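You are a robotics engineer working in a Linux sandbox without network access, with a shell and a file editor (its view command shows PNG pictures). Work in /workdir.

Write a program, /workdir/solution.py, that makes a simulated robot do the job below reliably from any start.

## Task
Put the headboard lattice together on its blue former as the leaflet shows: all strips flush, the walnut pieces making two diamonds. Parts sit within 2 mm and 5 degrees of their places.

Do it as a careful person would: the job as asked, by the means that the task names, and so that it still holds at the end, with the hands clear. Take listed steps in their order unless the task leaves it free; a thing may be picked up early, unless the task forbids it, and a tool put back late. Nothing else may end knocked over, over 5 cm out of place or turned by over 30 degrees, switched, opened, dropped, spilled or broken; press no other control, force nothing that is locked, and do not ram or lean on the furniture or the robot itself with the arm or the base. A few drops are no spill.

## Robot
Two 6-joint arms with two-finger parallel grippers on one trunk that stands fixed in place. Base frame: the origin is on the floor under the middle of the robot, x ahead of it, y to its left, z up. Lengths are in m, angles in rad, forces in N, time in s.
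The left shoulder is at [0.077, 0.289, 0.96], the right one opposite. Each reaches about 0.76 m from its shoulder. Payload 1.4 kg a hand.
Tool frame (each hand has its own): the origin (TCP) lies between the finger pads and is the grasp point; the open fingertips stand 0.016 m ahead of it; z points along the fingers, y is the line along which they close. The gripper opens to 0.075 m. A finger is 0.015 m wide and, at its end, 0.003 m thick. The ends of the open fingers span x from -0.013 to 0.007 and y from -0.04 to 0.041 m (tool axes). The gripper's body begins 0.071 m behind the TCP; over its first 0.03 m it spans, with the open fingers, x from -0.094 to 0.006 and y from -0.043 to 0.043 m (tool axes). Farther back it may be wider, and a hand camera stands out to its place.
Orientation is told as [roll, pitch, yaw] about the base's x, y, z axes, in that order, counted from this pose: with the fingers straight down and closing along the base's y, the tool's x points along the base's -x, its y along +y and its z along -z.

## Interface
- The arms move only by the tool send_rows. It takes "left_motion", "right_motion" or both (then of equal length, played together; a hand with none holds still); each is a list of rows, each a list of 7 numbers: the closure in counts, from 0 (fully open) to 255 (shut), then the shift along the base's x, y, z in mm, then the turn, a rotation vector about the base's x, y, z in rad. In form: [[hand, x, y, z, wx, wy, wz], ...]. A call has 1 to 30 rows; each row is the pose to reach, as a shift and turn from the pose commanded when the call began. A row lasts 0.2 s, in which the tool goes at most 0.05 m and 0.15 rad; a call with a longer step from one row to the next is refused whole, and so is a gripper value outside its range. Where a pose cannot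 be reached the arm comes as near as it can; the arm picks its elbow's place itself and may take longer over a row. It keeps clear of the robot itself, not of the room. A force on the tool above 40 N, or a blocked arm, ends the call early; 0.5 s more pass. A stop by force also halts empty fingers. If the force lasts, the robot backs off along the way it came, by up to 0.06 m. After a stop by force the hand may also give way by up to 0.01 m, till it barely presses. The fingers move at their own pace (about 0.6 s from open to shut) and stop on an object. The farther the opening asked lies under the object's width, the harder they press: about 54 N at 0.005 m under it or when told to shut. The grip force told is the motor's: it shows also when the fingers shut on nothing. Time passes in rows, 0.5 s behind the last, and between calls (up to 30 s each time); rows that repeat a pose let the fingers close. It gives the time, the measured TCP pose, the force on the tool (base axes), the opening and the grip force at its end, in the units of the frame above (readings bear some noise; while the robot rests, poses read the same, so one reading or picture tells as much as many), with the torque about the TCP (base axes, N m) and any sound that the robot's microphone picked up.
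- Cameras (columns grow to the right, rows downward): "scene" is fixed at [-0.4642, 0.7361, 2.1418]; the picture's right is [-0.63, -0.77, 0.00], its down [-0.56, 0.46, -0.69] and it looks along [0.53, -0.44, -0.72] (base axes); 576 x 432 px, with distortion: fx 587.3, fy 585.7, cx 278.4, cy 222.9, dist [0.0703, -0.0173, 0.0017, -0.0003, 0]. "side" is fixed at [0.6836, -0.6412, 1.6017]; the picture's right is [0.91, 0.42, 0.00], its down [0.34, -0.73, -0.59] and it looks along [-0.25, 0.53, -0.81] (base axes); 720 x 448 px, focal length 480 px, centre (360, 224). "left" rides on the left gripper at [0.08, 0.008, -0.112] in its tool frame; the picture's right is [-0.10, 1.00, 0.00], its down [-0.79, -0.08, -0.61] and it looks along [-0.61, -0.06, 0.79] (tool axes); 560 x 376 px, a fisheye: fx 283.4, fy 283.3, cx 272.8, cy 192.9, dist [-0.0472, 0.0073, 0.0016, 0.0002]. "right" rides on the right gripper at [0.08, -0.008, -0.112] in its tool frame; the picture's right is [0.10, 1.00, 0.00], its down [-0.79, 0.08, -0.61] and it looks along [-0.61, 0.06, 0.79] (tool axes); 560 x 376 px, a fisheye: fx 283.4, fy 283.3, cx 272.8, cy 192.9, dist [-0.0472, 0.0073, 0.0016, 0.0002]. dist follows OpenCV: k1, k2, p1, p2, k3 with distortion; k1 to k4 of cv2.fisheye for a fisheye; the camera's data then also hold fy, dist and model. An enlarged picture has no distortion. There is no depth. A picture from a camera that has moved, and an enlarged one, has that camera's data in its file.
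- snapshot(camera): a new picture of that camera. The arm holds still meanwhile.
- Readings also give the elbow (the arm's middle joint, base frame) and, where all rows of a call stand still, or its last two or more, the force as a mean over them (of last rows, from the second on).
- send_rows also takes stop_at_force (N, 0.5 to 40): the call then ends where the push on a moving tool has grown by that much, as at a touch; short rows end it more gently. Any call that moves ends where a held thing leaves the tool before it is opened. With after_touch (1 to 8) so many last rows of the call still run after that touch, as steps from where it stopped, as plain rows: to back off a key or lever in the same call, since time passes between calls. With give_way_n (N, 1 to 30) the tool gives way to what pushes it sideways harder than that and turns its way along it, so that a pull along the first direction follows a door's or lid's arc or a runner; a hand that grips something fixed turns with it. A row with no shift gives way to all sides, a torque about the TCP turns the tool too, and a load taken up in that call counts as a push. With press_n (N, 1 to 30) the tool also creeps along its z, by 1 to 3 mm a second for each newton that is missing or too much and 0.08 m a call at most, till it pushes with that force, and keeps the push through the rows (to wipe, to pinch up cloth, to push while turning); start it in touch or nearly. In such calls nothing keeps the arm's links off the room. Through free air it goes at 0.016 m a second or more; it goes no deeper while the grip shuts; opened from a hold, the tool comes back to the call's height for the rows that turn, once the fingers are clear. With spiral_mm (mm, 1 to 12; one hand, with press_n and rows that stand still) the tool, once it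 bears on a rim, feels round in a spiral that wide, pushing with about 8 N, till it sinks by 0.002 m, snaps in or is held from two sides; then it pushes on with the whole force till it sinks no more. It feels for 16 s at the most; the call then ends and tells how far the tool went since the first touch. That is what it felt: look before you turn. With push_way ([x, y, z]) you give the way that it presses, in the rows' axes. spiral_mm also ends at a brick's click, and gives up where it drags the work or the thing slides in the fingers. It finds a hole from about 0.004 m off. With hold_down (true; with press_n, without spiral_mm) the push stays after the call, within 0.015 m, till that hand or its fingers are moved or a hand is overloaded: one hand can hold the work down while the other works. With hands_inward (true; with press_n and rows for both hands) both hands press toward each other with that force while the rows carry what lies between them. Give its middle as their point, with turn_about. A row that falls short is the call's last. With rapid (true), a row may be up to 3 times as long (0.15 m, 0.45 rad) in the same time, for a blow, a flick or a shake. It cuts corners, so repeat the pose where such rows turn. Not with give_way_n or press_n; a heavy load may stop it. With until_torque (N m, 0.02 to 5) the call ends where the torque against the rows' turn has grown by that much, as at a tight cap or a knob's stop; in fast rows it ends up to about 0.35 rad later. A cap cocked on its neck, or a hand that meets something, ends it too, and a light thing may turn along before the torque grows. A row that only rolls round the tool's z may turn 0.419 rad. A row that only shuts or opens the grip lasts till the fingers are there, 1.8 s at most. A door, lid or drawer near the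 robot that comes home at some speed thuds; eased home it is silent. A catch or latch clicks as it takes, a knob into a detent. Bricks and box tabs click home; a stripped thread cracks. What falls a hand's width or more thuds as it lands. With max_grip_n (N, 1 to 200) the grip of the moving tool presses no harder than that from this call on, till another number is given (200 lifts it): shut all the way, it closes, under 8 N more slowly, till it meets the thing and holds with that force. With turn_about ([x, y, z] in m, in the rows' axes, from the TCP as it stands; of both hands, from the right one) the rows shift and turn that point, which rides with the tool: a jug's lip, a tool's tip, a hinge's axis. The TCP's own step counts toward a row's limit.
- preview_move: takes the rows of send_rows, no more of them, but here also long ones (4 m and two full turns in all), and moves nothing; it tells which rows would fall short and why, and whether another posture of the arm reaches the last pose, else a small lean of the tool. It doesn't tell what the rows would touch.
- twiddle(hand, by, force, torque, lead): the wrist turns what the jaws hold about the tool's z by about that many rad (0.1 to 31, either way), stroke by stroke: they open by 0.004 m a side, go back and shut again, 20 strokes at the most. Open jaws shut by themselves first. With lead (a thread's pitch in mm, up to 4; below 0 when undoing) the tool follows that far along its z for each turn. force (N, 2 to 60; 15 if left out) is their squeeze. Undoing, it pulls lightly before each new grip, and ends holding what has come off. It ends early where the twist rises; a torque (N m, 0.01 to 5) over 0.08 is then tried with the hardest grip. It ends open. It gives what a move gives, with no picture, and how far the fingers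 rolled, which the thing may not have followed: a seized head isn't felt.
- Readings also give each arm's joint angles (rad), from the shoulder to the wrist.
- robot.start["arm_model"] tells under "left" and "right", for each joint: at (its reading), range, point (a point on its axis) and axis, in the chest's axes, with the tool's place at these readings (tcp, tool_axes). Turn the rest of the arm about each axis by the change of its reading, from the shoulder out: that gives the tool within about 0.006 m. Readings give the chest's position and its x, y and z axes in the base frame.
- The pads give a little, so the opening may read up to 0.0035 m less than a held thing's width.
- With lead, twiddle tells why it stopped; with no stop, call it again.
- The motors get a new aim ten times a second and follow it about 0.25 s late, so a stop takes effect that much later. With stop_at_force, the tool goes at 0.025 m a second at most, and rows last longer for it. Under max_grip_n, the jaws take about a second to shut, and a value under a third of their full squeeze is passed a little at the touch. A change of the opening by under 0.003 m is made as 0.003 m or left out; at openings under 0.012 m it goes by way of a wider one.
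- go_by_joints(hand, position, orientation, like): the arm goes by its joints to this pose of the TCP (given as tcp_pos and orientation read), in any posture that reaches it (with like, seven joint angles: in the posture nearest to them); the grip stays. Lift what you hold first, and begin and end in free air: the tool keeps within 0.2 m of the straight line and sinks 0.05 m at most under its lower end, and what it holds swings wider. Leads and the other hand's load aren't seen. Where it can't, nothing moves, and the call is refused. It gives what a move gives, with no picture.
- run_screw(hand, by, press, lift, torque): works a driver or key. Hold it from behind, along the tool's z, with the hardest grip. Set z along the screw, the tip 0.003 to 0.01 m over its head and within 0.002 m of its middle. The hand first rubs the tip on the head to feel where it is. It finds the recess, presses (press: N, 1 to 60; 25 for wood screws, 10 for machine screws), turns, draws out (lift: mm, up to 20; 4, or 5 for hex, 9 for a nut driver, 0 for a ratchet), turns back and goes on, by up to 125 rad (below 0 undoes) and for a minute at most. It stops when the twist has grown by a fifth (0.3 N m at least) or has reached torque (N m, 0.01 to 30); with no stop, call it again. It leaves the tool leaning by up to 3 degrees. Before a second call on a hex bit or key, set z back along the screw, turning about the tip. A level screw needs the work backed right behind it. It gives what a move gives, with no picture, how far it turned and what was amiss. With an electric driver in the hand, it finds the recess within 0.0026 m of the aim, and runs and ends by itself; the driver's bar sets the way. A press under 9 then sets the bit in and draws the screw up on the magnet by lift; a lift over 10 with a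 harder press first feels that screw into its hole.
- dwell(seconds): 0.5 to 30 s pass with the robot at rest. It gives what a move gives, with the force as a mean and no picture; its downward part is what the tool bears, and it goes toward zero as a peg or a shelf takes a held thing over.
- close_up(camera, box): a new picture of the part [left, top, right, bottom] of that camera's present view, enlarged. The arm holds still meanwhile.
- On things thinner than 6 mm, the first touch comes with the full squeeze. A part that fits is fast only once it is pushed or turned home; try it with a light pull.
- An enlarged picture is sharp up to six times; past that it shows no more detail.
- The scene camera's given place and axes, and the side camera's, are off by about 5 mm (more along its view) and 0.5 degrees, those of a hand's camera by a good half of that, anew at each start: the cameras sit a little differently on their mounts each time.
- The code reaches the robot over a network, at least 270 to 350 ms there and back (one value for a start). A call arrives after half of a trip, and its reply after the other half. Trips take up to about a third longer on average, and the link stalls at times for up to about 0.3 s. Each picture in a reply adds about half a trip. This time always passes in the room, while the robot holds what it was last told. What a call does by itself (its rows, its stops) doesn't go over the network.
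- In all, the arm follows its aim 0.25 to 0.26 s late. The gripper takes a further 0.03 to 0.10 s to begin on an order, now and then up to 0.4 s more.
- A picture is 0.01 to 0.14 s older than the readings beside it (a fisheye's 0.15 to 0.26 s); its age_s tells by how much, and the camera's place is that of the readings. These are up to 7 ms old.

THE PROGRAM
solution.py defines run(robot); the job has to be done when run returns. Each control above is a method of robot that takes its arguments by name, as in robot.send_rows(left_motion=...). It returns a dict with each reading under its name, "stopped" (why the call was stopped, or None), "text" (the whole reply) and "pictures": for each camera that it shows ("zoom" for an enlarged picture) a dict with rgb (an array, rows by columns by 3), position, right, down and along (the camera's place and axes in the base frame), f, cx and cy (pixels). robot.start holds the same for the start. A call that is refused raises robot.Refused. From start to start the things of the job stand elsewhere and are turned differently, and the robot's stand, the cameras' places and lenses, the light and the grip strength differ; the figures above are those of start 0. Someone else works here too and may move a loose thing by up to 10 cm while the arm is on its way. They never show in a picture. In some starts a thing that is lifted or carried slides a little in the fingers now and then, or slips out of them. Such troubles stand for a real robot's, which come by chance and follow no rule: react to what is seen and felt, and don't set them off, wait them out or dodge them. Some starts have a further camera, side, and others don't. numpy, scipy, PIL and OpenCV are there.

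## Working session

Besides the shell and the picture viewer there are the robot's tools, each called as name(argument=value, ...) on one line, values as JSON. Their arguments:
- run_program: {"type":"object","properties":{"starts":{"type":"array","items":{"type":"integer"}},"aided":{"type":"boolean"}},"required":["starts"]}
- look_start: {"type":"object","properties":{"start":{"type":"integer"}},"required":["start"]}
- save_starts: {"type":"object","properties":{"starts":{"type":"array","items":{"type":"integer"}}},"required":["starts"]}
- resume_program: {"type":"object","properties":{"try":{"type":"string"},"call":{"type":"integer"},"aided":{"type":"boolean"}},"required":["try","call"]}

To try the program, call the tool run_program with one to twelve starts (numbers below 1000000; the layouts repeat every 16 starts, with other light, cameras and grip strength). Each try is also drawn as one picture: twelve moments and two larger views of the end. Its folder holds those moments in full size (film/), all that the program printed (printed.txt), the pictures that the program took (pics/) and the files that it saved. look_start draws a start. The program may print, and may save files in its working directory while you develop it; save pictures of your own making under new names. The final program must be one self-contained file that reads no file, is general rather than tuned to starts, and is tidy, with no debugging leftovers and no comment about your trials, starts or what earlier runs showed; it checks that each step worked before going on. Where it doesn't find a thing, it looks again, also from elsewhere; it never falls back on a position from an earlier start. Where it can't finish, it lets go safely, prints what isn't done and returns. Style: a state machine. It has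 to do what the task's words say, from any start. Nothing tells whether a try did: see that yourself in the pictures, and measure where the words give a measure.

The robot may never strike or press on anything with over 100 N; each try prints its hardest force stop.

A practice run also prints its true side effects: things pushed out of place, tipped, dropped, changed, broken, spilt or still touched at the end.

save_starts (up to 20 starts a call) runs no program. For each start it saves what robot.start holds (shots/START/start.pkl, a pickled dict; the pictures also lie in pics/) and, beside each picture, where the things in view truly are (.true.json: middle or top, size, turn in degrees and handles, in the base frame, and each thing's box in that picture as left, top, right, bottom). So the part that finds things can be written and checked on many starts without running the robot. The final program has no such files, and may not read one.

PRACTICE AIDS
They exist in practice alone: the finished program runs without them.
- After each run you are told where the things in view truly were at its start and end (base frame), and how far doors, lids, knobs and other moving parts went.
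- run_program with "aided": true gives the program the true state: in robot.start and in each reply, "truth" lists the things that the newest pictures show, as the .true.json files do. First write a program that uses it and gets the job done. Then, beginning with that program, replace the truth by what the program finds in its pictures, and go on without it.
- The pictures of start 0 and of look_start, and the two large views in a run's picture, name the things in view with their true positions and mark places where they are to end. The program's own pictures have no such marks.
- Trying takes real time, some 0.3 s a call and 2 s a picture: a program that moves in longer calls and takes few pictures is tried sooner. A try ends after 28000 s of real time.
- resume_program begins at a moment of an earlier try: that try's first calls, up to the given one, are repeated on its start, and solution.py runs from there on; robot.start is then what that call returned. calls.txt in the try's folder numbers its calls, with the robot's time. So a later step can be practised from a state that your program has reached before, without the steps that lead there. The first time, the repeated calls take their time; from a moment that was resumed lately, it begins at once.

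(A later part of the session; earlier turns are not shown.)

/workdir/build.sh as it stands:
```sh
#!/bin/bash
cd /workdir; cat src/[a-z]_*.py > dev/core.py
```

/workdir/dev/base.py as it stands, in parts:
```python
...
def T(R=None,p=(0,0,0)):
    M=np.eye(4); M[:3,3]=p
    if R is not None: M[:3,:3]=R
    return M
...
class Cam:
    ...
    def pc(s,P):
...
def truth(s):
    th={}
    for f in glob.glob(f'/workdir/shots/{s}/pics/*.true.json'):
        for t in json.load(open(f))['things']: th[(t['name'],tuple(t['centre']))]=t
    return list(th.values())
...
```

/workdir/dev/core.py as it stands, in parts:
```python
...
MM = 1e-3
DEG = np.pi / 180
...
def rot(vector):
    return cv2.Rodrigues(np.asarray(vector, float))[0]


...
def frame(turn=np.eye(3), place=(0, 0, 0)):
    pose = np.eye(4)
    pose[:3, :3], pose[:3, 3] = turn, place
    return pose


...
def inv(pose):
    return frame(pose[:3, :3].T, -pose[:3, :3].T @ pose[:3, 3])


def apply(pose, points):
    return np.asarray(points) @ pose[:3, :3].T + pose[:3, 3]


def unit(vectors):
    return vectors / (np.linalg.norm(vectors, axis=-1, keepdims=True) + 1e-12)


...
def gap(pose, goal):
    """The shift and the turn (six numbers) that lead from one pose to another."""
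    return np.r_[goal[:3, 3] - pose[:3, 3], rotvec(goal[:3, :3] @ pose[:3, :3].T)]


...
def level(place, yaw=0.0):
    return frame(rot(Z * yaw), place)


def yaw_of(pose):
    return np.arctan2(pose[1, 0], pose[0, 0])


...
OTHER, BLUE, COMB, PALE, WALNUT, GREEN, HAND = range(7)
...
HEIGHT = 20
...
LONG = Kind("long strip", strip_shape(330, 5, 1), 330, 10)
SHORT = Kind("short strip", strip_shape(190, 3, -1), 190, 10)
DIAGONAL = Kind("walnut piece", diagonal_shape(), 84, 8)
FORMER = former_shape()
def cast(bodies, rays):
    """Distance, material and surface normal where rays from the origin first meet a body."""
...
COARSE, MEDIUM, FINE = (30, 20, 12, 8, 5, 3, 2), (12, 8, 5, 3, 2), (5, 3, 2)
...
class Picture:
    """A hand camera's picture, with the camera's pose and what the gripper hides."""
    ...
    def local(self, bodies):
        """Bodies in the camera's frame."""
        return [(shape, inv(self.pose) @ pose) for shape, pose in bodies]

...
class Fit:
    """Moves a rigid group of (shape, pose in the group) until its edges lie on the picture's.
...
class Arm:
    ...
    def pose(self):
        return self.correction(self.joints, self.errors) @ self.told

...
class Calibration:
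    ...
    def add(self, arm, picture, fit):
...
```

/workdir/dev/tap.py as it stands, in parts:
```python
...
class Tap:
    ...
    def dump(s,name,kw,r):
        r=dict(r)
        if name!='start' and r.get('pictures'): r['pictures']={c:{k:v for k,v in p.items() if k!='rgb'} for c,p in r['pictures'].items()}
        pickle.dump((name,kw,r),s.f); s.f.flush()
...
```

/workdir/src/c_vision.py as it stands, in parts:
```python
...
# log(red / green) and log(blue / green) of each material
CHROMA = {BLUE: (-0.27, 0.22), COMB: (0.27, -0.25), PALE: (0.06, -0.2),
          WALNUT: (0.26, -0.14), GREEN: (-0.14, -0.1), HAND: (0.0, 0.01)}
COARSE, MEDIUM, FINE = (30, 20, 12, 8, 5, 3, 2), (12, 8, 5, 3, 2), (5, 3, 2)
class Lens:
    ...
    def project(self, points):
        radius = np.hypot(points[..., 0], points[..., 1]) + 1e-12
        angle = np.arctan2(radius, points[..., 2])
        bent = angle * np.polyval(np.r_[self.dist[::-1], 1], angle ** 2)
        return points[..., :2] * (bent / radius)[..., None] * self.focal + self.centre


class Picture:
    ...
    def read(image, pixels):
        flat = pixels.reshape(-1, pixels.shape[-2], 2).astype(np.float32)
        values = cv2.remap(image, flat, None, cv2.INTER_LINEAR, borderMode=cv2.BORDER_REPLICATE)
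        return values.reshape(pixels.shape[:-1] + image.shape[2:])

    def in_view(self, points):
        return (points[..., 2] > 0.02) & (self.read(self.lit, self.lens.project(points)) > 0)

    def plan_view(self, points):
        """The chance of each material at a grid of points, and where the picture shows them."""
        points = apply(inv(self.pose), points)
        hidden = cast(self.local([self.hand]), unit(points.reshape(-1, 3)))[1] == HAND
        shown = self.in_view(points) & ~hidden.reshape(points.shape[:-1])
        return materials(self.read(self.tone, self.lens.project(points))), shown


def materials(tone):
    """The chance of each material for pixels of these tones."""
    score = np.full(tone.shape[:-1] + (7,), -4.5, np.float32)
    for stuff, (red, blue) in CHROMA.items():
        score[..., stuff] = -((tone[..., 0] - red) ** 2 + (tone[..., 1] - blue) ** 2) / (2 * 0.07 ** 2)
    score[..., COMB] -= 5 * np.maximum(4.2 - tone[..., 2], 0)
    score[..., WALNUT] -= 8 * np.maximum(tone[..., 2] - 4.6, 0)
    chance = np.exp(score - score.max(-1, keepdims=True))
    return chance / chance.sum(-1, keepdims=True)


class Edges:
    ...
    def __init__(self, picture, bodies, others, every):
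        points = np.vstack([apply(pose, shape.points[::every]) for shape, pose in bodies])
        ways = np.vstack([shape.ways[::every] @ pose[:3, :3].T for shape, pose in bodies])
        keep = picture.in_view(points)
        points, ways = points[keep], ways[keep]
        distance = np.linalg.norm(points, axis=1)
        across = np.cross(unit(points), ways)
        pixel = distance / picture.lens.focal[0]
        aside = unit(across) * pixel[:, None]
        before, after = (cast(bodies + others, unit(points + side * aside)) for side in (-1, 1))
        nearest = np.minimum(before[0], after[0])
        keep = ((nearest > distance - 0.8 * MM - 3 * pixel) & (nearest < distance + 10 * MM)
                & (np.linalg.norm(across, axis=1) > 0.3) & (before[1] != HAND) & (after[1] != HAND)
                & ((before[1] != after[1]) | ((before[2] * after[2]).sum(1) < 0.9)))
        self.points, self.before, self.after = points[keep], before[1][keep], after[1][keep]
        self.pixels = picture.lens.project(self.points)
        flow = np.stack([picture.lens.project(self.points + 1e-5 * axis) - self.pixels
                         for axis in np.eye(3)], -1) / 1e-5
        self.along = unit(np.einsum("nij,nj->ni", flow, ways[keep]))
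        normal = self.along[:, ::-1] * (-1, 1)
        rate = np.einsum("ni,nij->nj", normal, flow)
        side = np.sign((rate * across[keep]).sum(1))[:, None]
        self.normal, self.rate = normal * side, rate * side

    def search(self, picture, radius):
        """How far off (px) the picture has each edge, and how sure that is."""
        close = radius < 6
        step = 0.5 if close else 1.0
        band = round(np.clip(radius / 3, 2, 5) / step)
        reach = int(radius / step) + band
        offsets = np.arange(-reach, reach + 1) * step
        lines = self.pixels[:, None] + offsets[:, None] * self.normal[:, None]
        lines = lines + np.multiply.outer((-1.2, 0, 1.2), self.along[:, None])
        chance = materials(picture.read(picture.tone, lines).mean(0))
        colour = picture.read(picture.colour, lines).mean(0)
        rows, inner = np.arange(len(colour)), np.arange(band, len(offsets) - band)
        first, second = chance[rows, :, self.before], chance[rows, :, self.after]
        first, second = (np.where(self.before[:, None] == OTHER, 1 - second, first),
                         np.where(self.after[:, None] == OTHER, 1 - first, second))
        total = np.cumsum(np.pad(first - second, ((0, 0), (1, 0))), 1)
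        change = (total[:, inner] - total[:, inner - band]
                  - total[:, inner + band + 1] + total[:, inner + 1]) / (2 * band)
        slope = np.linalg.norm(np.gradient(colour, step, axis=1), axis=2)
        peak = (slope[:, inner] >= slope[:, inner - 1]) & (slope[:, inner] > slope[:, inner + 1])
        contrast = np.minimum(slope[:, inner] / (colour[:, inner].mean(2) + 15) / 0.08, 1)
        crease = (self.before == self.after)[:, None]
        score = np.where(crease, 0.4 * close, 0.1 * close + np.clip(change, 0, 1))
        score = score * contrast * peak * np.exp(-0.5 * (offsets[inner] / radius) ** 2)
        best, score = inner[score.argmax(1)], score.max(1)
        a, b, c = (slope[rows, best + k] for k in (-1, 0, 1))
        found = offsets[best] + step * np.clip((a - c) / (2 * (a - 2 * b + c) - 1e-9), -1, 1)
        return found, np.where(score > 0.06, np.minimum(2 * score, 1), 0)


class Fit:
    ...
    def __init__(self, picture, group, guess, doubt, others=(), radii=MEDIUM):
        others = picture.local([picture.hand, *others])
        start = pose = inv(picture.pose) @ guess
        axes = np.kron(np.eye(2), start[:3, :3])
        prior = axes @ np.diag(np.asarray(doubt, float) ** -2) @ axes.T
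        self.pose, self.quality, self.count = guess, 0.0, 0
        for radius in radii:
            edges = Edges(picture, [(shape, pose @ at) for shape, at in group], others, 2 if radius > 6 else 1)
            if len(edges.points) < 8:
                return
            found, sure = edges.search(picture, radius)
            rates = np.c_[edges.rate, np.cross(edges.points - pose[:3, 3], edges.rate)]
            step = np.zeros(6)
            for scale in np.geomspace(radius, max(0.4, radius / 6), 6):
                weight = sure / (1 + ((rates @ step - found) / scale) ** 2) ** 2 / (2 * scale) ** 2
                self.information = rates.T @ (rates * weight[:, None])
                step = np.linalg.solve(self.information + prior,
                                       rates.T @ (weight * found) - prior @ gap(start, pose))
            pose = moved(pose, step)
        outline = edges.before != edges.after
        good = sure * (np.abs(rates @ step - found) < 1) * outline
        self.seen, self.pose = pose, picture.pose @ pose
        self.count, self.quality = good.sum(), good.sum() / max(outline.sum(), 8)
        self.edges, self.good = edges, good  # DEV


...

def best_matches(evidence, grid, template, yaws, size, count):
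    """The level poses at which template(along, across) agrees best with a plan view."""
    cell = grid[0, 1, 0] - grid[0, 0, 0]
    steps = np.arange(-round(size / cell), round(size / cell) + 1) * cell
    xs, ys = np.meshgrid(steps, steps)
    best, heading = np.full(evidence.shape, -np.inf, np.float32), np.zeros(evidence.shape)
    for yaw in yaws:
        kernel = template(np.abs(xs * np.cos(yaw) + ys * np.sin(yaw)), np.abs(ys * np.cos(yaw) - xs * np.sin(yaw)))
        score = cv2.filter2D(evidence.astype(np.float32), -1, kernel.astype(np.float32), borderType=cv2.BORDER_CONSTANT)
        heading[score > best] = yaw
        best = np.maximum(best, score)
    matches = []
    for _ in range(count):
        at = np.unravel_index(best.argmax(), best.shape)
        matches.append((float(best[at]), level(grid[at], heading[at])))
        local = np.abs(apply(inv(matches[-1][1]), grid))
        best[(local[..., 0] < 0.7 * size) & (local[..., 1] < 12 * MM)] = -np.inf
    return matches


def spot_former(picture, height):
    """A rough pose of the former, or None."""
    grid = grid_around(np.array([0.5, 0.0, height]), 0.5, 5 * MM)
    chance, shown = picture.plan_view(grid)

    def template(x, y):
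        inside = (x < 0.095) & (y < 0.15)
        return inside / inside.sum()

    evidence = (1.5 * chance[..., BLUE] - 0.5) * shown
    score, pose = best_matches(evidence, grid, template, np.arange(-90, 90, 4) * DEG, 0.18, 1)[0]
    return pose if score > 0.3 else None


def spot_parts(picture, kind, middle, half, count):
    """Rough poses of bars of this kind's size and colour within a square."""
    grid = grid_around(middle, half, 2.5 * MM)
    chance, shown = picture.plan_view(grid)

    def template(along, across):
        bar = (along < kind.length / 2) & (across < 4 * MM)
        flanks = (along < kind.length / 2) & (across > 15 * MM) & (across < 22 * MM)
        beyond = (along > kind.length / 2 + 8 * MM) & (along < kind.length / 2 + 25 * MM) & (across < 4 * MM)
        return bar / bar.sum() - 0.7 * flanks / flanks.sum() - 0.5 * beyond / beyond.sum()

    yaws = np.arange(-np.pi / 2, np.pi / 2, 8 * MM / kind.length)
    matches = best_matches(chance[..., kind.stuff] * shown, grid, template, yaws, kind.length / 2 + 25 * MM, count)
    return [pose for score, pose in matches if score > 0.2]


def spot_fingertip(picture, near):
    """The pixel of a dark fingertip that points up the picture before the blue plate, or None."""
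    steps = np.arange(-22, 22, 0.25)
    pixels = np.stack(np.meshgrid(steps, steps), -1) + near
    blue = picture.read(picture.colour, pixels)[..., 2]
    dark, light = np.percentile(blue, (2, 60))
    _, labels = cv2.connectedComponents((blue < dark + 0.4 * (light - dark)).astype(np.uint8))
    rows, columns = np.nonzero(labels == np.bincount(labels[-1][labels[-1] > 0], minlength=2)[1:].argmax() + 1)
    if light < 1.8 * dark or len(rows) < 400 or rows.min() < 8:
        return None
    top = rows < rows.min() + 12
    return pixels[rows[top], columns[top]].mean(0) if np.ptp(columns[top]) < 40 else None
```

```bash
cd /workdir; for s in 0 1 5 9 13 10; do head -3 runs/009_start$s/out.txt | cut -c1-200; done; cat > dev/lab.py <<'E'
import sys; sys.path.insert(0,'/workdir/dev')
from core import *
import pickle, base
np.set_printoptions(precision=2,suppress=True,linewidth=200)
def true_parts(s):
    out=[]
    for t in base.truth(s%16):
        k=LONG if t['name'].startswith('long') else SHORT if t['name'].startswith('short') else DIAGONAL
        P=level(t['centre'],np.radians(t['yaw']+(90 if k is SHORT else 0)))
        if t['tilt']>45: P=P@frame(rot(X*np.pi/2))
        out.append((k,P,t['tilt']))
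    return out
def rays(lens):
    uv=np.stack(np.meshgrid(np.arange(560.),np.arange(376.)),-1).reshape(-1,1,2)
    K=np.array([[lens.focal[0],0,lens.centre[0]],[0,lens.focal[1],lens.centre[1]],[0,0,1]])
    n=cv2.fisheye.undistortPoints(uv,K,lens.dist).reshape(-1,2); return unit(np.c_[n,np.ones(len(n))])
def load(s):
    former,pics=pickle.load(open(f'/workdir/runs/009_start{s}/survey.pkl','rb')); parts=true_parts(s)
    ls=sorted([P for k,P,_ in parts if k is LONG],key=lambda P:P[0,3]); F0=level((ls[2][0,3]+0.13,ls[2][1,3],0.763))
    return former,[(k,former@inv(F0)@P,t) for k,P,t in parts],[(n,Picture(rgb,lens,pose,hand,c)) for n,rgb,lens,pose,hand,c in pics]
if __name__=='__main__':
    data=[]
    for s in (0,1,5,13,10):
        former,parts,pics=load(s)
        for n,p in pics:
            group=[(k.shape,inv(former)@P) for k,P,t in parts]+[(FORMER,np.eye(4))]
            f=Fit(p,group,former,(.005,.005,.002,.01,.01,.01),radii=MEDIUM)
            bodies=[(sh,f.pose@M) for sh,M in group]; r=rays(p.lens)
            d,st,nm=cast(p.local(bodies+[p.hand]),r); nz=(nm@p.pose[:3,:3].T)[:,2]
            w=r@p.pose[:3,:3].T; g=apply(inv(f.pose),p.pose[:3,3]+w*((f.pose[2,3]-.024-p.pose[2,3])/np.minimum(w[:,2],-1e-3))[:,None])
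            board=(g[:,0]>-.21)&(g[:,0]<.09)&(g[:,1]>-.34)&(g[:,1]<.38)
            lab=np.where(st==0,np.where(board,GREEN,0),st)+10*((st>0)&(st!=HAND)&(nz<0.5)); lab=lab.reshape(376,560).astype(np.uint8)
            pure=(cv2.erode(lab,np.ones((5,5)))==cv2.dilate(lab,np.ones((5,5))))&(p.lit>0)
            data.append((s,n,p.tone,p.colour,lab,pure))
            print(s,n,'q %.2f'%f.quality,gap(former,f.pose)[:3]*1000,end=' | ')
        print()
    pickle.dump([(s,n,t.astype(np.float16),c.astype(np.uint8),l,p) for s,n,t,c,l,p in data],open('/workdir/dev/lab.pkl','wb'))
    names={1:'blue',11:'blue side',2:'comb',12:'comb side',3:'pale',13:'pale side',4:'wal',14:'wal side',5:'green',6:'hand'}
    for l,nm in names.items():
        v=np.array([np.median(t[(lab==l)&pure],0) for s,n,t,c,lab,pure in data if ((lab==l)&pure).sum()>100]); a=np.vstack([t[(lab==l)&pure][::5] for s,n,t,c,lab,pure in data])
        print('%-10s'%nm,'5%',np.percentile(a,5,0),'med',np.median(a,0),'95%',np.percentile(a,95,0),'between pics sd',v.std(0))
E
python3 dev/lab.py
```

```text
former [558.27   6.7  762.88] 0.6499452090890254 clock 70.3 cpu 7.178210103
left joint [-0.61 -2.3   0.92  1.62  0.62  0.42] sag [ 0.05  0.02  0.02 -0.03] base [ 1.76 -1.68 -1.71] tilt [-0.03  0.14 -0.23] mount [-2.15 -1.5   2.79] cast [ 0.06 -0.05] tips 12
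right joint [ 0.36 -1.12  0.8  -0.46 -0.13  1.52] sag [0.03 0.01 0.04 0.01] base [-1.76  1.68  1.98] tilt [-0.16 -0.09  0.04] mount [ 5.21  1.04 -3.61] cast [ 0.03 -0.01] tips 12
former [613.07  10.06 761.38] 0.9674509025169074 clock 65.8 cpu 7.151381444
left joint [-1.29 -0.72 -0.37  1.5  -1.05 -0.89] sag [ 0.02  0.07  0.   -0.03] base [ 3.57  2.44 -0.85] tilt [-0.24 -0.26 -0.09] mount [-7.92 -1.38  0.48] cast [ 0.03 -0.07] tips 11
right joint [ 0.67 -0.65  1.07 -2.93 -0.43  3.84] sag [0.02 0.01 0.05 0.03] base [-3.57 -2.44  4.49] tilt [-0.05 -0.14  0.07] mount [-3.33 -2.95  3.7 ] cast [ 0.02 -0.05] tips 12
former [ 512.56 -143.44  762.4 ] 0.6517544917676875 clock 63.8 cpu 6.566145088
left joint [-0.53 -1.95  1.24  1.82  1.96 -2.78] sag [ 0.07 -0.03 -0.02 -0.04] base [ 2.15 -3.81  0.82] tilt [-0.06 -0.18  0.23] mount [-0.11  0.76 -0.6 ] cast [ 0.04 -0.08] tips 10
right joint [ 0.66 -1.07  0.21 -1.23  0.19 -4.59] sag [ 0.01  0.03  0.11 -0.  ] base [-2.15  3.8   0.52] tilt [-0.01 -0.04 -0.07] mount [-2.45  2.04  0.09] cast [ 0.05 -0.09] tips 11
former [566.51 -89.23 761.86] 1.0120004413003472 clock 60.7 cpu 6.484491919
left joint [-0.33 -1.55  1.31  1.01  2.96  0.71] sag [ 0.06 -0.02  0.01 -0.03] base [2.68 0.16 1.65] tilt [-0.28 -0.31 -0.07] mount [ 0.02  1.5  -1.67] cast [ 0.05 -0.06] tips 10
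right joint [ 1.14 -0.8  -0.32 -2.57  0.44  2.08] sag [ 0.02  0.05  0.06 -0.03] base [-2.68 -0.16  0.9 ] tilt [-0.08 -0.17  0.25] mount [-2.98  3.96  2.78] cast [ 0.04 -0.04] tips 13
former [570.47 -96.6  761.78] 0.6837998164146416 clock 63.9 cpu 6.743635319
left joint [-1.15 -1.01  0.61  0.13 -0.56  2.58] sag [ 0.05 -0.01 -0.   -0.06] base [ 3.19 -0.45  1.1 ] tilt [-0.44 -0.37 -0.09] mount [-1.42  0.47  2.3 ] cast [ 0.   -0.03] tips 10
right joint [ 0.6  -0.48  0.25 -2.95  0.72 -2.35] sag [ 0.01  0.01  0.06 -0.01] base [-3.19  0.45  1.63] tilt [ 0.4  -0.05 -0.1 ] mount [-0.05  0.19 -0.71] cast [ 0.01 -0.02] tips 13
former [460.25 -50.81 762.29] -0.9902892353186236 clock 64.2 cpu 6.725670834
left joint [ 0.93 -1.55  0.37 -0.92  2.35 -4.01] sag [ 0.06 -0.03  0.1  -0.01] base [-3.87 -2.17 -0.66] tilt [ 0.04 -0.23  0.01] mount [-2.05  0.1   1.5 ] cast [ 0.07 -0.05] tips 9
right joint [-1.2  -0.85  1.65  1.37 -0.92  3.67] sag [ 0.02 -0.02  0.1   0.05] base [3.87 2.17 2.26] tilt [-0.28 -0.12  0.23] mount [-1.06  3.88  4.01] cast [ 0.07 -0.06] tips 8
0 33 q 0.69 [-1.35  1.27 -4.13] | 0 35 q 0.73 [-1.74 -1.47 -3.16] | 0 37 q 0.56 [-1.06 -1.61  0.61] | 0 39 q 0.51 [0.74 0.44 0.28] | 0 44 q 0.74 [-1.42  2.41  0.41] | 0 46 q 0.70 [-3.41 -0.67 -2.69] | 0 48 q 0.72 [-2.6  -1.86 -3.31] | 0 50 q 0.71 [-4.99  0.96 -3.08] | 0 52 q 0.78 [-4.3  -0.06 -4.92] | 
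1 32 q 0.66 [-0.54  2.73 -3.58] | 1 34 q 0.75 [-1.34  0.02 -3.44] | 1 36 q 0.58 [-0.54 -1.99  0.86] | 1 38 q 0.49 [0.56 0.52 0.48] | 1 43 q 0.66 [-1.05  1.85  0.06] | 1 45 q 0.66 [-2.62 -1.88 -2.16] | 1 47 q 0.73 [-0.43 -2.63 -2.54] | 1 49 q 0.70 [-3.65  0.38 -2.76] | 1 51 q 0.71 [-1.75 -0.52 -2.82] | 
5 30 q 0.58 [-2.11  2.29 -0.68] | 5 32 q 0.68 [-4.37  0.85 -2.46] | 5 34 q 0.48 [-2.27 -1.36  0.35] | 5 36 q 0.45 [-0.04  0.42 -1.44] | 5 40 q 0.61 [ 0.01  1.3  -0.55] | 5 42 q 0.61 [-0.84 -4.33 -4.33] | 5 44 q 0.73 [-0.75 -1.42 -3.01] | 5 46 q 0.70 [-0.12 -2.83 -2.77] | 5 48 q 0.66 [-0.28 -2.24 -2.7 ] | 
13 31 q 0.57 [-2.09  2.74 -3.01] | 13 33 q 0.68 [-3.77  0.01 -3.91] | 13 35 q 0.49 [-1.52 -1.96  0.99] | 13 37 q 0.47 [ 0.06  1.06 -1.13] | 13 41 q 0.64 [-1.23  2.82 -0.45] | 13 43 q 0.59 [-4.19 -2.86 -5.02] | 13 45 q 0.71 [-2.06 -2.13 -4.24] | 13 47 q 0.68 [-3.57 -3.65 -4.35] | 13 49 q 0.72 [-3.05 -1.22 -2.86] | 
10 31 q 0.65 [-0.55  2.31 -2.4 ] | 10 33 q 0.71 [-2.83  0.33 -3.18] | 10 35 q 0.62 [-1.16 -2.96  1.63] | 10 37 q 0.58 [-0.02 -0.4  -0.21] | 10 42 q 0.67 [0.18 1.   0.8 ] | 10 44 q 0.66 [-2.17 -1.   -5.26] | 10 46 q 0.76 [-2.13  0.6  -4.43] | 10 48 q 0.71 [-2.94  0.24 -4.48] | 10 50 q 0.66 [-2.12  0.73 -4.01] | 
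blue       5% [-0.3   0.2   4.85] med [-0.27  0.22  5.13] 95% [-0.24  0.24  5.25] between pics sd [0.01 0.01 0.13]
blue side  5% [-0.33  0.15  3.84] med [-0.29  0.23  4.26] 95% [-0.24  0.27  4.54] between pics sd [0.02 0.03 0.17]
comb       5% [ 0.19 -0.24  4.74] med [ 0.21 -0.21  5.13] 95% [ 0.23 -0.18  5.27] between pics sd [0.01 0.01 0.09]
comb side  5% [ 0.11 -0.29  3.9 ] med [ 0.2  -0.21  4.29] 95% [ 0.24 -0.05  4.57] between pics sd [0.02 0.05 0.15]
pale       5% [-0.   -0.13  4.94] med [ 0.02 -0.1   5.39] 95% [ 0.05 -0.08  5.53] between pics sd [0.01 0.01 0.13]
pale side  5% [-0.01 -0.18  4.06] med [ 0.02 -0.13  4.54] 95% [ 0.06 -0.09  4.86] between pics sd [0.01 0.02 0.2 ]
wal        5% [ 0.16 -0.17  3.92] med [ 0.21 -0.13  4.33] 95% [ 0.25 -0.07  4.68] between pics sd [0.02 0.02 0.15]
wal side   5% [ 0.09 -0.21  3.2 ] med [ 0.19 -0.16  3.53] 95% [ 0.25 -0.12  3.88] between pics sd [0.03 0.01 0.12]
green      5% [-0.19 -0.07  4.13] med [-0.17 -0.05  4.63] 95% [-0.14 -0.03  4.97] between pics sd [0.01 0.01 0.11]
hand       5% [-0.1  -0.08  3.48] med [-0.02  0.02  4.06] 95% [0.05 0.1  5.36] between pics sd [0.01 0.02 0.12]
```

```bash
cd /workdir; python3 - <<'E'
p='/workdir/src/c_vision.py'; s=open(p).read()
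s=s.replace('''CHROMA = {BLUE: (-0.27, 0.22), COMB: (0.27, -0.25), PALE: (0.06, -0.2),
          WALNUT: (0.26, -0.14), GREEN: (-0.14, -0.1), HAND: (0.0, 0.01)}''','''CHROMA = {BLUE: (-0.27, 0.22), COMB: (0.21, -0.21), PALE: (0.02, -0.115),
          WALNUT: (0.19, -0.14), GREEN: (-0.17, -0.05), HAND: (-0.02, 0.02)}''')
s=s.replace('''/ (2 * 0.07 ** 2)
    score[..., COMB] -= 5 * np.maximum(4.2 - tone[..., 2], 0)
    score[..., WALNUT] -= 8 * np.maximum(tone[..., 2] - 4.6, 0)
''','''/ (2 * 0.05 ** 2)
    score[..., COMB] -= 6 * np.maximum(4.4 - tone[..., 2], 0)
    score[..., PALE] -= 6 * np.maximum(3.9 - tone[..., 2], 0)
    score[..., WALNUT] -= 8 * np.maximum(tone[..., 2] - 4.6, 0)
''')
s=s.replace('''        """The chance of each material at a grid of points, and where the picture shows them."""''','''        """The tones at a grid of points, and where the picture shows them."""''')
s=s.replace("return materials(self.read(self.tone, self.lens.project(points))), shown","return self.read(self.tone, self.lens.project(points)), shown")
s=s.replace('''        self.pixels = picture.lens.project(self.points)
''','''        self.brighter = np.round((after[2] - before[2])[keep] @ picture.pose[2, :3])
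        self.pixels = picture.lens.project(self.points)
''')
a=s.index("        first, second = chance[rows"); b=s.index("        best, score = inner")
s=s[:a]+'''        first, second = chance[rows, :, self.before], chance[rows, :, self.after]
        first, second = (np.where(self.before[:, None] == OTHER, 1 - second, first),
                         np.where(self.after[:, None] == OTHER, 1 - first, second))

        def means(values):
            total = np.cumsum(np.pad(values, ((0, 0), (1, 0))), 1) / band
            return total[:, inner] - total[:, inner - band], total[:, inner + band + 1] - total[:, inner + 1]

        change = -np.subtract(*means(second - first)) / 2
        lighter = -np.subtract(*means(np.log(colour[..., 1] + 8))) * self.brighter[:, None]
        crease = np.minimum(*means(first)) * np.where(self.brighter[:, None], np.clip(lighter / 0.4, 0, 1), 0.3 * close)
        score = np.where((self.before == self.after)[:, None], crease, 0.1 * close + np.clip(change, 0, 1))
        slope = np.linalg.norm(np.gradient(colour, step, axis=1), axis=2)
        peak = (slope[:, inner] >= slope[:, inner - 1]) & (slope[:, inner] > slope[:, inner + 1])
        contrast = np.minimum(slope[:, inner] / (colour[:, inner].mean(2) + 15) / 0.06, 1)
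        score = score * contrast * peak * np.exp(-0.5 * (offsets[inner] / radius) ** 2)
'''+s[b:]
s=s.replace("        outline = edges.before != edges.after\n","        outline = (edges.before != edges.after) | (edges.brighter != 0)\n")
s=s.replace("    chance, shown = picture.plan_view(grid)\n\n    def template(x, y)","    tone, shown = picture.plan_view(grid)\n\n    def template(x, y)").replace("(1.5 * chance[..., BLUE] - 0.5)","(1.5 * materials(tone)[..., BLUE] - 0.5)")
s=s.replace('''    chance, shown = picture.plan_view(grid)

    def template(along''','''    tone, shown = picture.plan_view(grid)
    evidence = materials(tone)[..., kind.stuff] * shown
    if kind.stuff == PALE:
        evidence *= np.clip((tone[..., 2] - 4.7) / 0.3, 0, 1)

    def template(along''').replace("best_matches(chance[..., kind.stuff] * shown,","best_matches(evidence,")
s=s.replace("def spot_fingertip","""def fit_loose(picture, kind, guess, others, radii=MEDIUM):
    \"\"\"Fits a part that may stand on the board or the bench, or lean from one to the other.\"\"\"
    doubt = (0.01, 0.006, 0.006, 0.05, 0.1, 0.1) if kind is DIAGONAL else (0.01, 0.005, 0.005, 0.03, 0.02, 0.05)
    return Fit(picture, [(kind.shape, np.eye(4))], guess, doubt, others, radii)


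def find_parts(picture, kind, middle, half, others):
    \"\"\"The fits of the parts of a kind around a point of the board, in whatever attitude.\"\"\"
    fits = []
    for spot in spot_parts(picture, kind, middle + Z * (0.01 if kind is DIAGONAL else 0.02), half, 10):
        eye = picture.pose[:3, 3]
        tries = []
        for roll in (0, 90) if kind is DIAGONAL else (0, 90, -90, 180):
            height = HEIGHT * MM if roll % 180 == 0 else kind.width
            for floor in (0, -9 * MM)[:2 if kind is DIAGONAL else 1]:
                seen_at = middle[2] + floor + height * (0.5 if kind is DIAGONAL else 1)
                place = eye + (spot[:3, 3] - eye) * (seen_at - eye[2]) / (spot[2, 3] - eye[2])
                guess = level((*place[:2], middle[2] + floor + height / 2), yaw_of(spot)) @ frame(rot(X * roll * DEG))
                tries.append(fit_loose(picture, kind, guess, others))
        best = max(tries, key=lambda fit: fit.quality)
        if best.quality > 0.3:
            fits.append(best)
    return fits


def spot_fingertip""")
open(p,'w').write(s)
E
./build.sh; cat > t9.py <<'E'
import sys,time; sys.path.insert(0,'/workdir/dev')
from lab import *
R={k:[] for k in (LONG,SHORT,DIAGONAL)}; FP={k:[] for k in R}; miss=[]; t0=time.time()
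for s in (0,1,5,13,10):
    former,parts,pics=load(s)
    for i,(n,p) in enumerate(pics):
        kind=SHORT if i<2 else LONG if i<5 else DIAGONAL
        G=Fit(p,[(k.shape,inv(former)@P) for k,P,t in parts if k is kind],former,(.005,.005,.003,.005,.005,.01),[(FORMER,former)]).pose@inv(former)
        mid=former[:3,3]+{SHORT:(-.07,.29,-.024),LONG:(-.17,0,-.024),DIAGONAL:(-.06,-.3,-.024)}[kind]
        fits=find_parts(p,kind,mid,0.3,[(FORMER,former)]); T=[(P,t) for k,P,t in parts if k is kind]; got=set()
        for f in fits:
            j=np.argmin([np.linalg.norm(P[:3,3]-f.pose[:3,3]) for P,t in T]); P=G@T[j][0]; d=apply(inv(P),f.pose[:3,3])*1000
            up=abs(P[:3,2]@f.pose[:3,2]) if kind is DIAGONAL else P[:3,2]@f.pose[:3,2]
            if np.linalg.norm(d)<6 and up>0.9: R[kind].append([f.quality,f.count,*d,(G@T[j][0]-T[j][0])[2,3]*1000]); got.add(j)
            else: FP[kind].append((s,n,round(float(f.quality),2),int(f.count),d.round().tolist(),round(float(up),1)))
        for j,(P,t) in enumerate(T):
            if j not in got:
                ends=apply(inv(p.pose)@G@P,[(kind.length/2,0,.01),(-kind.length/2,0,.01),(0,0,.01)])
                if p.in_view(ends).all() and (cast(p.local([p.hand]),unit(ends))[1]==0).all(): miss.append((s,n,kind.name[0],(P[:3,3]*1000).round().tolist(),t))
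for k in R:
    a=np.array(R[k]); print(k.name,len(a),'q',np.percentile(a[:,0],(0,5,50)),'n',np.percentile(a[:,1],(0,5,50)),'mean',a[:,2:].mean(0),'sd',a[:,2:].std(0)); print(' FP',sorted(FP[k],key=lambda x:-x[2])[:9],len(FP[k]))
print('miss',miss,time.time()-t0)
E
python3 t9.py
```

```text
long strip 42 q [0.81 0.85 0.9 ] n [159.69 259.8  360.83] mean [ 0.    0.02  0.19 -0.49] sd [0.22 0.15 0.25 0.69]
 FP [(13, 35, 0.86, 132, [-295.0, 135.0, 2.0], -1.0), (5, 40, 0.79, 116, [-264.0, 140.0, -6.0], -1.0), (0, 37, 0.77, 113, [-298.0, 139.0, -1.0], -1.0), (5, 36, 0.76, 151, [-259.0, 141.0, -2.0], -1.0), (1, 43, 0.74, 97, [-253.0, 137.0, 2.0], -1.0), (5, 36, 0.7, 135, [-253.0, 140.0, 2.0], -1.0), (10, 37, 0.69, 146, [141.0, 0.0, -1.0], 1.0), (0, 37, 0.68, 203, [32.0, 1.0, -1.0], -1.0), (13, 35, 0.68, 198, [30.0, -1.0, 1.0], -1.0)] 89
short strip 47 q [0.84 0.86 0.94] n [ 87.85 108.63 136.08] mean [-0.18 -0.01 -0.1  -1.49] sd [0.92 0.53 1.48 0.64]
 FP [(10, 33, 0.96, 136, [-68.0, -148.0, -3.0], -1.0), (1, 34, 0.93, 129, [-67.0, -147.0, -2.0], -1.0), (0, 35, 0.91, 124, [-67.0, -147.0, -2.0], -1.0), (5, 32, 0.91, 65, [-87.0, -0.0, -0.0], 1.0), (10, 31, 0.9, 158, [-109.0, -148.0, -3.0], -1.0), (10, 31, 0.9, 60, [90.0, 0.0, 1.0], 1.0), (10, 31, 0.89, 206, [-67.0, -147.0, -3.0], -1.0), (10, 31, 0.89, 162, [-150.0, -147.0, -3.0], -1.0), (0, 33, 0.88, 155, [-109.0, -145.0, -1.0], -1.0)] 50
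walnut piece 59 q [0.46 0.63 0.84] n [25.99 33.85 58.43] mean [-0.28  0.13 -0.91 -1.95] sd [1.16 1.07 1.94 1.02]
 FP [(1, 51, 1.0, 77, [9.0, -1.0, -6.0], 1.0), (5, 48, 0.98, 75, [3.0, 5.0, -9.0], 1.0), (13, 49, 0.97, 74, [-7.0, -2.0, -2.0], 1.0), (13, 45, 0.95, 88, [-3.0, -5.0, -5.0], 1.0), (1, 47, 0.93, 88, [-6.0, -4.0, -7.0], 1.0), (13, 49, 0.93, 46, [4.0, -10.0, -8.0], 1.0), (10, 46, 0.92, 73, [-1.0, 5.0, -6.0], 1.0), (13, 43, 0.91, 70, [-4.0, -0.0, -5.0], 1.0), (13, 45, 0.91, 70, [3.0, 3.0, -8.0], 1.0)] 83
miss [(0, 46, 'w', [428.0, -308.0, 749.0], 0), (0, 46, 'w', [560.0, -289.0, 749.0], 0), (0, 48, 'w', [560.0, -289.0, 749.0], 0), (0, 48, 'w', [560.0, -329.0, 749.0], 0), (0, 50, 'w', [560.0, -289.0, 749.0], 0), (0, 50, 'w', [560.0, -329.0, 749.0], 0), (0, 52, 'w', [560.0, -289.0, 749.0], 0), (1, 45, 'w', [623.0, -334.0, 747.0], 0), (1, 47, 'w', [623.0, -334.0, 747.0], 0), (1, 47, 'w', [694.0, -214.0, 747.0], 0), (1, 49, 'w', [623.0, -334.0, 747.0], 0), (1, 49, 'w', [496.0, -288.0, 747.0], 0), (1, 51, 'w', [701.0, -284.0, 747.0], 0), (5, 42, 'w', [576.0, -443.0, 748.0], 0), (5, 42, 'w', [513.0, -359.0, 748.0], 0), (5, 42, 'w', [470.0, -466.0, 748.0], 0), (5, 42, 'w', [273.0, -446.0, 739.0], 98), (13, 43, 'w', [517.0, -345.0, 748.0], 0), (13, 43, 'w', [442.0, -417.0, 748.0], 0), (13, 43, 'w', [596.0, -371.0, 748.0], 0), (13, 43, 'w', [572.0, -433.0, 748.0], 0), (13, 45, 'w', [517.0, -345.0, 748.0], 0), (13, 47, 'w', [517.0, -345.0, 748.0], 0), (13, 47, 'w', [442.0, -417.0, 748.0], 0), (10, 44, 'w', [504.0, -287.0, 748.0], 0), (10, 44, 'w', [380.0, -338.0, 748.0], 0), (10, 46, 'w', [504.0, -287.0, 748.0], 0), (10, 48, 'w', [294.0, -390.0, 748.0], 0), (10, 48, 'w', [262.0, -276.0, 748.0], 0), (10, 50, 'w', [380.0, -338.0, 748.0], 0)] 43.171353816986084
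```

```bash
cd /workdir; cat > t8.py <<'E'
import sys; sys.path.insert(0,'dev')
from base import *
np.set_printoptions(precision=2,suppress=True,linewidth=200)
L=pickle.load(open('runs/006_start2/log.pkl','rb')); fish=None
for i,e in enumerate(L):
    if e['kind']=='snap': fish=e['pics'][e['kw']['c']]; print(i,'snap')
    if e['kind']=='zoom' and fish is not None:
        z=e['pics']['zoom']; A=Cam(fish); B=Cam(z); h,w=z['rgb'].shape[:2]
        uv=np.stack(np.meshgrid(np.arange(w),np.arange(h)),-1).reshape(-1,2).astype(float)
        r=np.c_[(uv-[B.cx,B.cy])/B.f,np.ones(len(uv))]@(A.T[:3,:3].T@B.T[:3,:3]).T
        m=A.pc(r).reshape(h,w,2).astype(np.float32); k=B.f/A.f
        g=lambda im:(im.astype(np.float32)/255).mean(2)
        W=cv2.remap(g(fish['rgb']),m,None,cv2.INTER_CUBIC); Zm=cv2.GaussianBlur(g(z['rgb']),(0,0),0.55*k)
        M=np.eye(2,3,dtype=np.float32)
        cc,M=cv2.findTransformECC(W,Zm,M,cv2.MOTION_AFFINE,(3,100,1e-7),None,1)
        c=np.array([w/2,h/2,1]); print(i,e['kw']['box'],(w,h),'f %.1f c %.1f %.1f'%(B.f,B.cx,B.cy),'k %.2f'%k,'cc %.4f'%cc,'shift at centre',M@c-c[:2],'lin',((M[:,:2]-np.eye(2))*1000).ravel())
E
python3 t8.py
```

```text
3 snap
4 [60, 10, 340, 290] (560, 560) f 358.5 c 454.4 390.1 k 1.26 cc 0.9567 shift at centre [0.64 0.4 ] lin [-0.31 -0.15  0.63  0.84]
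5 [100, 50, 300, 250] (560, 560) f 607.1 c 495.0 411.4 k 2.14 cc 0.9949 shift at centre [1.22 1.02] lin [-0.25  0.75  1.28  0.1 ]
6 [130, 80, 270, 220] (560, 560) f 945.8 c 569.3 454.6 k 3.34 cc 0.9966 shift at centre [2.59 1.04] lin [-5.42  0.24  0.66 -1.62]
7 [150, 100, 250, 200] (560, 560) f 1369.9 c 670.6 515.2 k 4.83 cc 0.9954 shift at centre [3.79 2.5 ] lin [-11.11   2.31 -11.36 -18.38]
8 [165, 115, 235, 185] (560, 560) f 1989.6 c 827.4 606.9 k 7.02 cc 0.9951 shift at centre [4.72 2.84] lin [-16.02   2.75  20.29   4.38]
9 [175, 125, 225, 175] (560, 560) f 2089.1 c 845.3 615.3 k 7.37 cc 0.9963 shift at centre [4.69 3.67] lin [-20.38   6.46  10.15 -13.63]
14 snap
15 [170, 0, 370, 170] (560, 560) f 606.1 c 288.8 575.6 k 2.14 cc 0.8270 shift at centre [1.06 1.14] lin [ 1.46  0.31 -0.83 -1.17]
17 snap
18 [170, 0, 370, 170] (560, 560) f 606.1 c 288.8 575.6 k 2.14 cc 0.8288 shift at centre [1.08 1.12] lin [ 1.06  0.31 -0.93 -1.61]
20 snap
21 [170, 0, 370, 170] (560, 560) f 606.1 c 288.8 575.6 k 2.14 cc 0.8264 shift at centre [1.09 1.09] lin [ 0.43  0.46 -1.05 -2.33]
23 snap
24 [170, 0, 370, 170] (560, 560) f 606.1 c 288.8 575.6 k 2.14 cc 0.8265 shift at centre [1.04 1.04] lin [ 0.45  0.5  -0.83 -2.32]
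```

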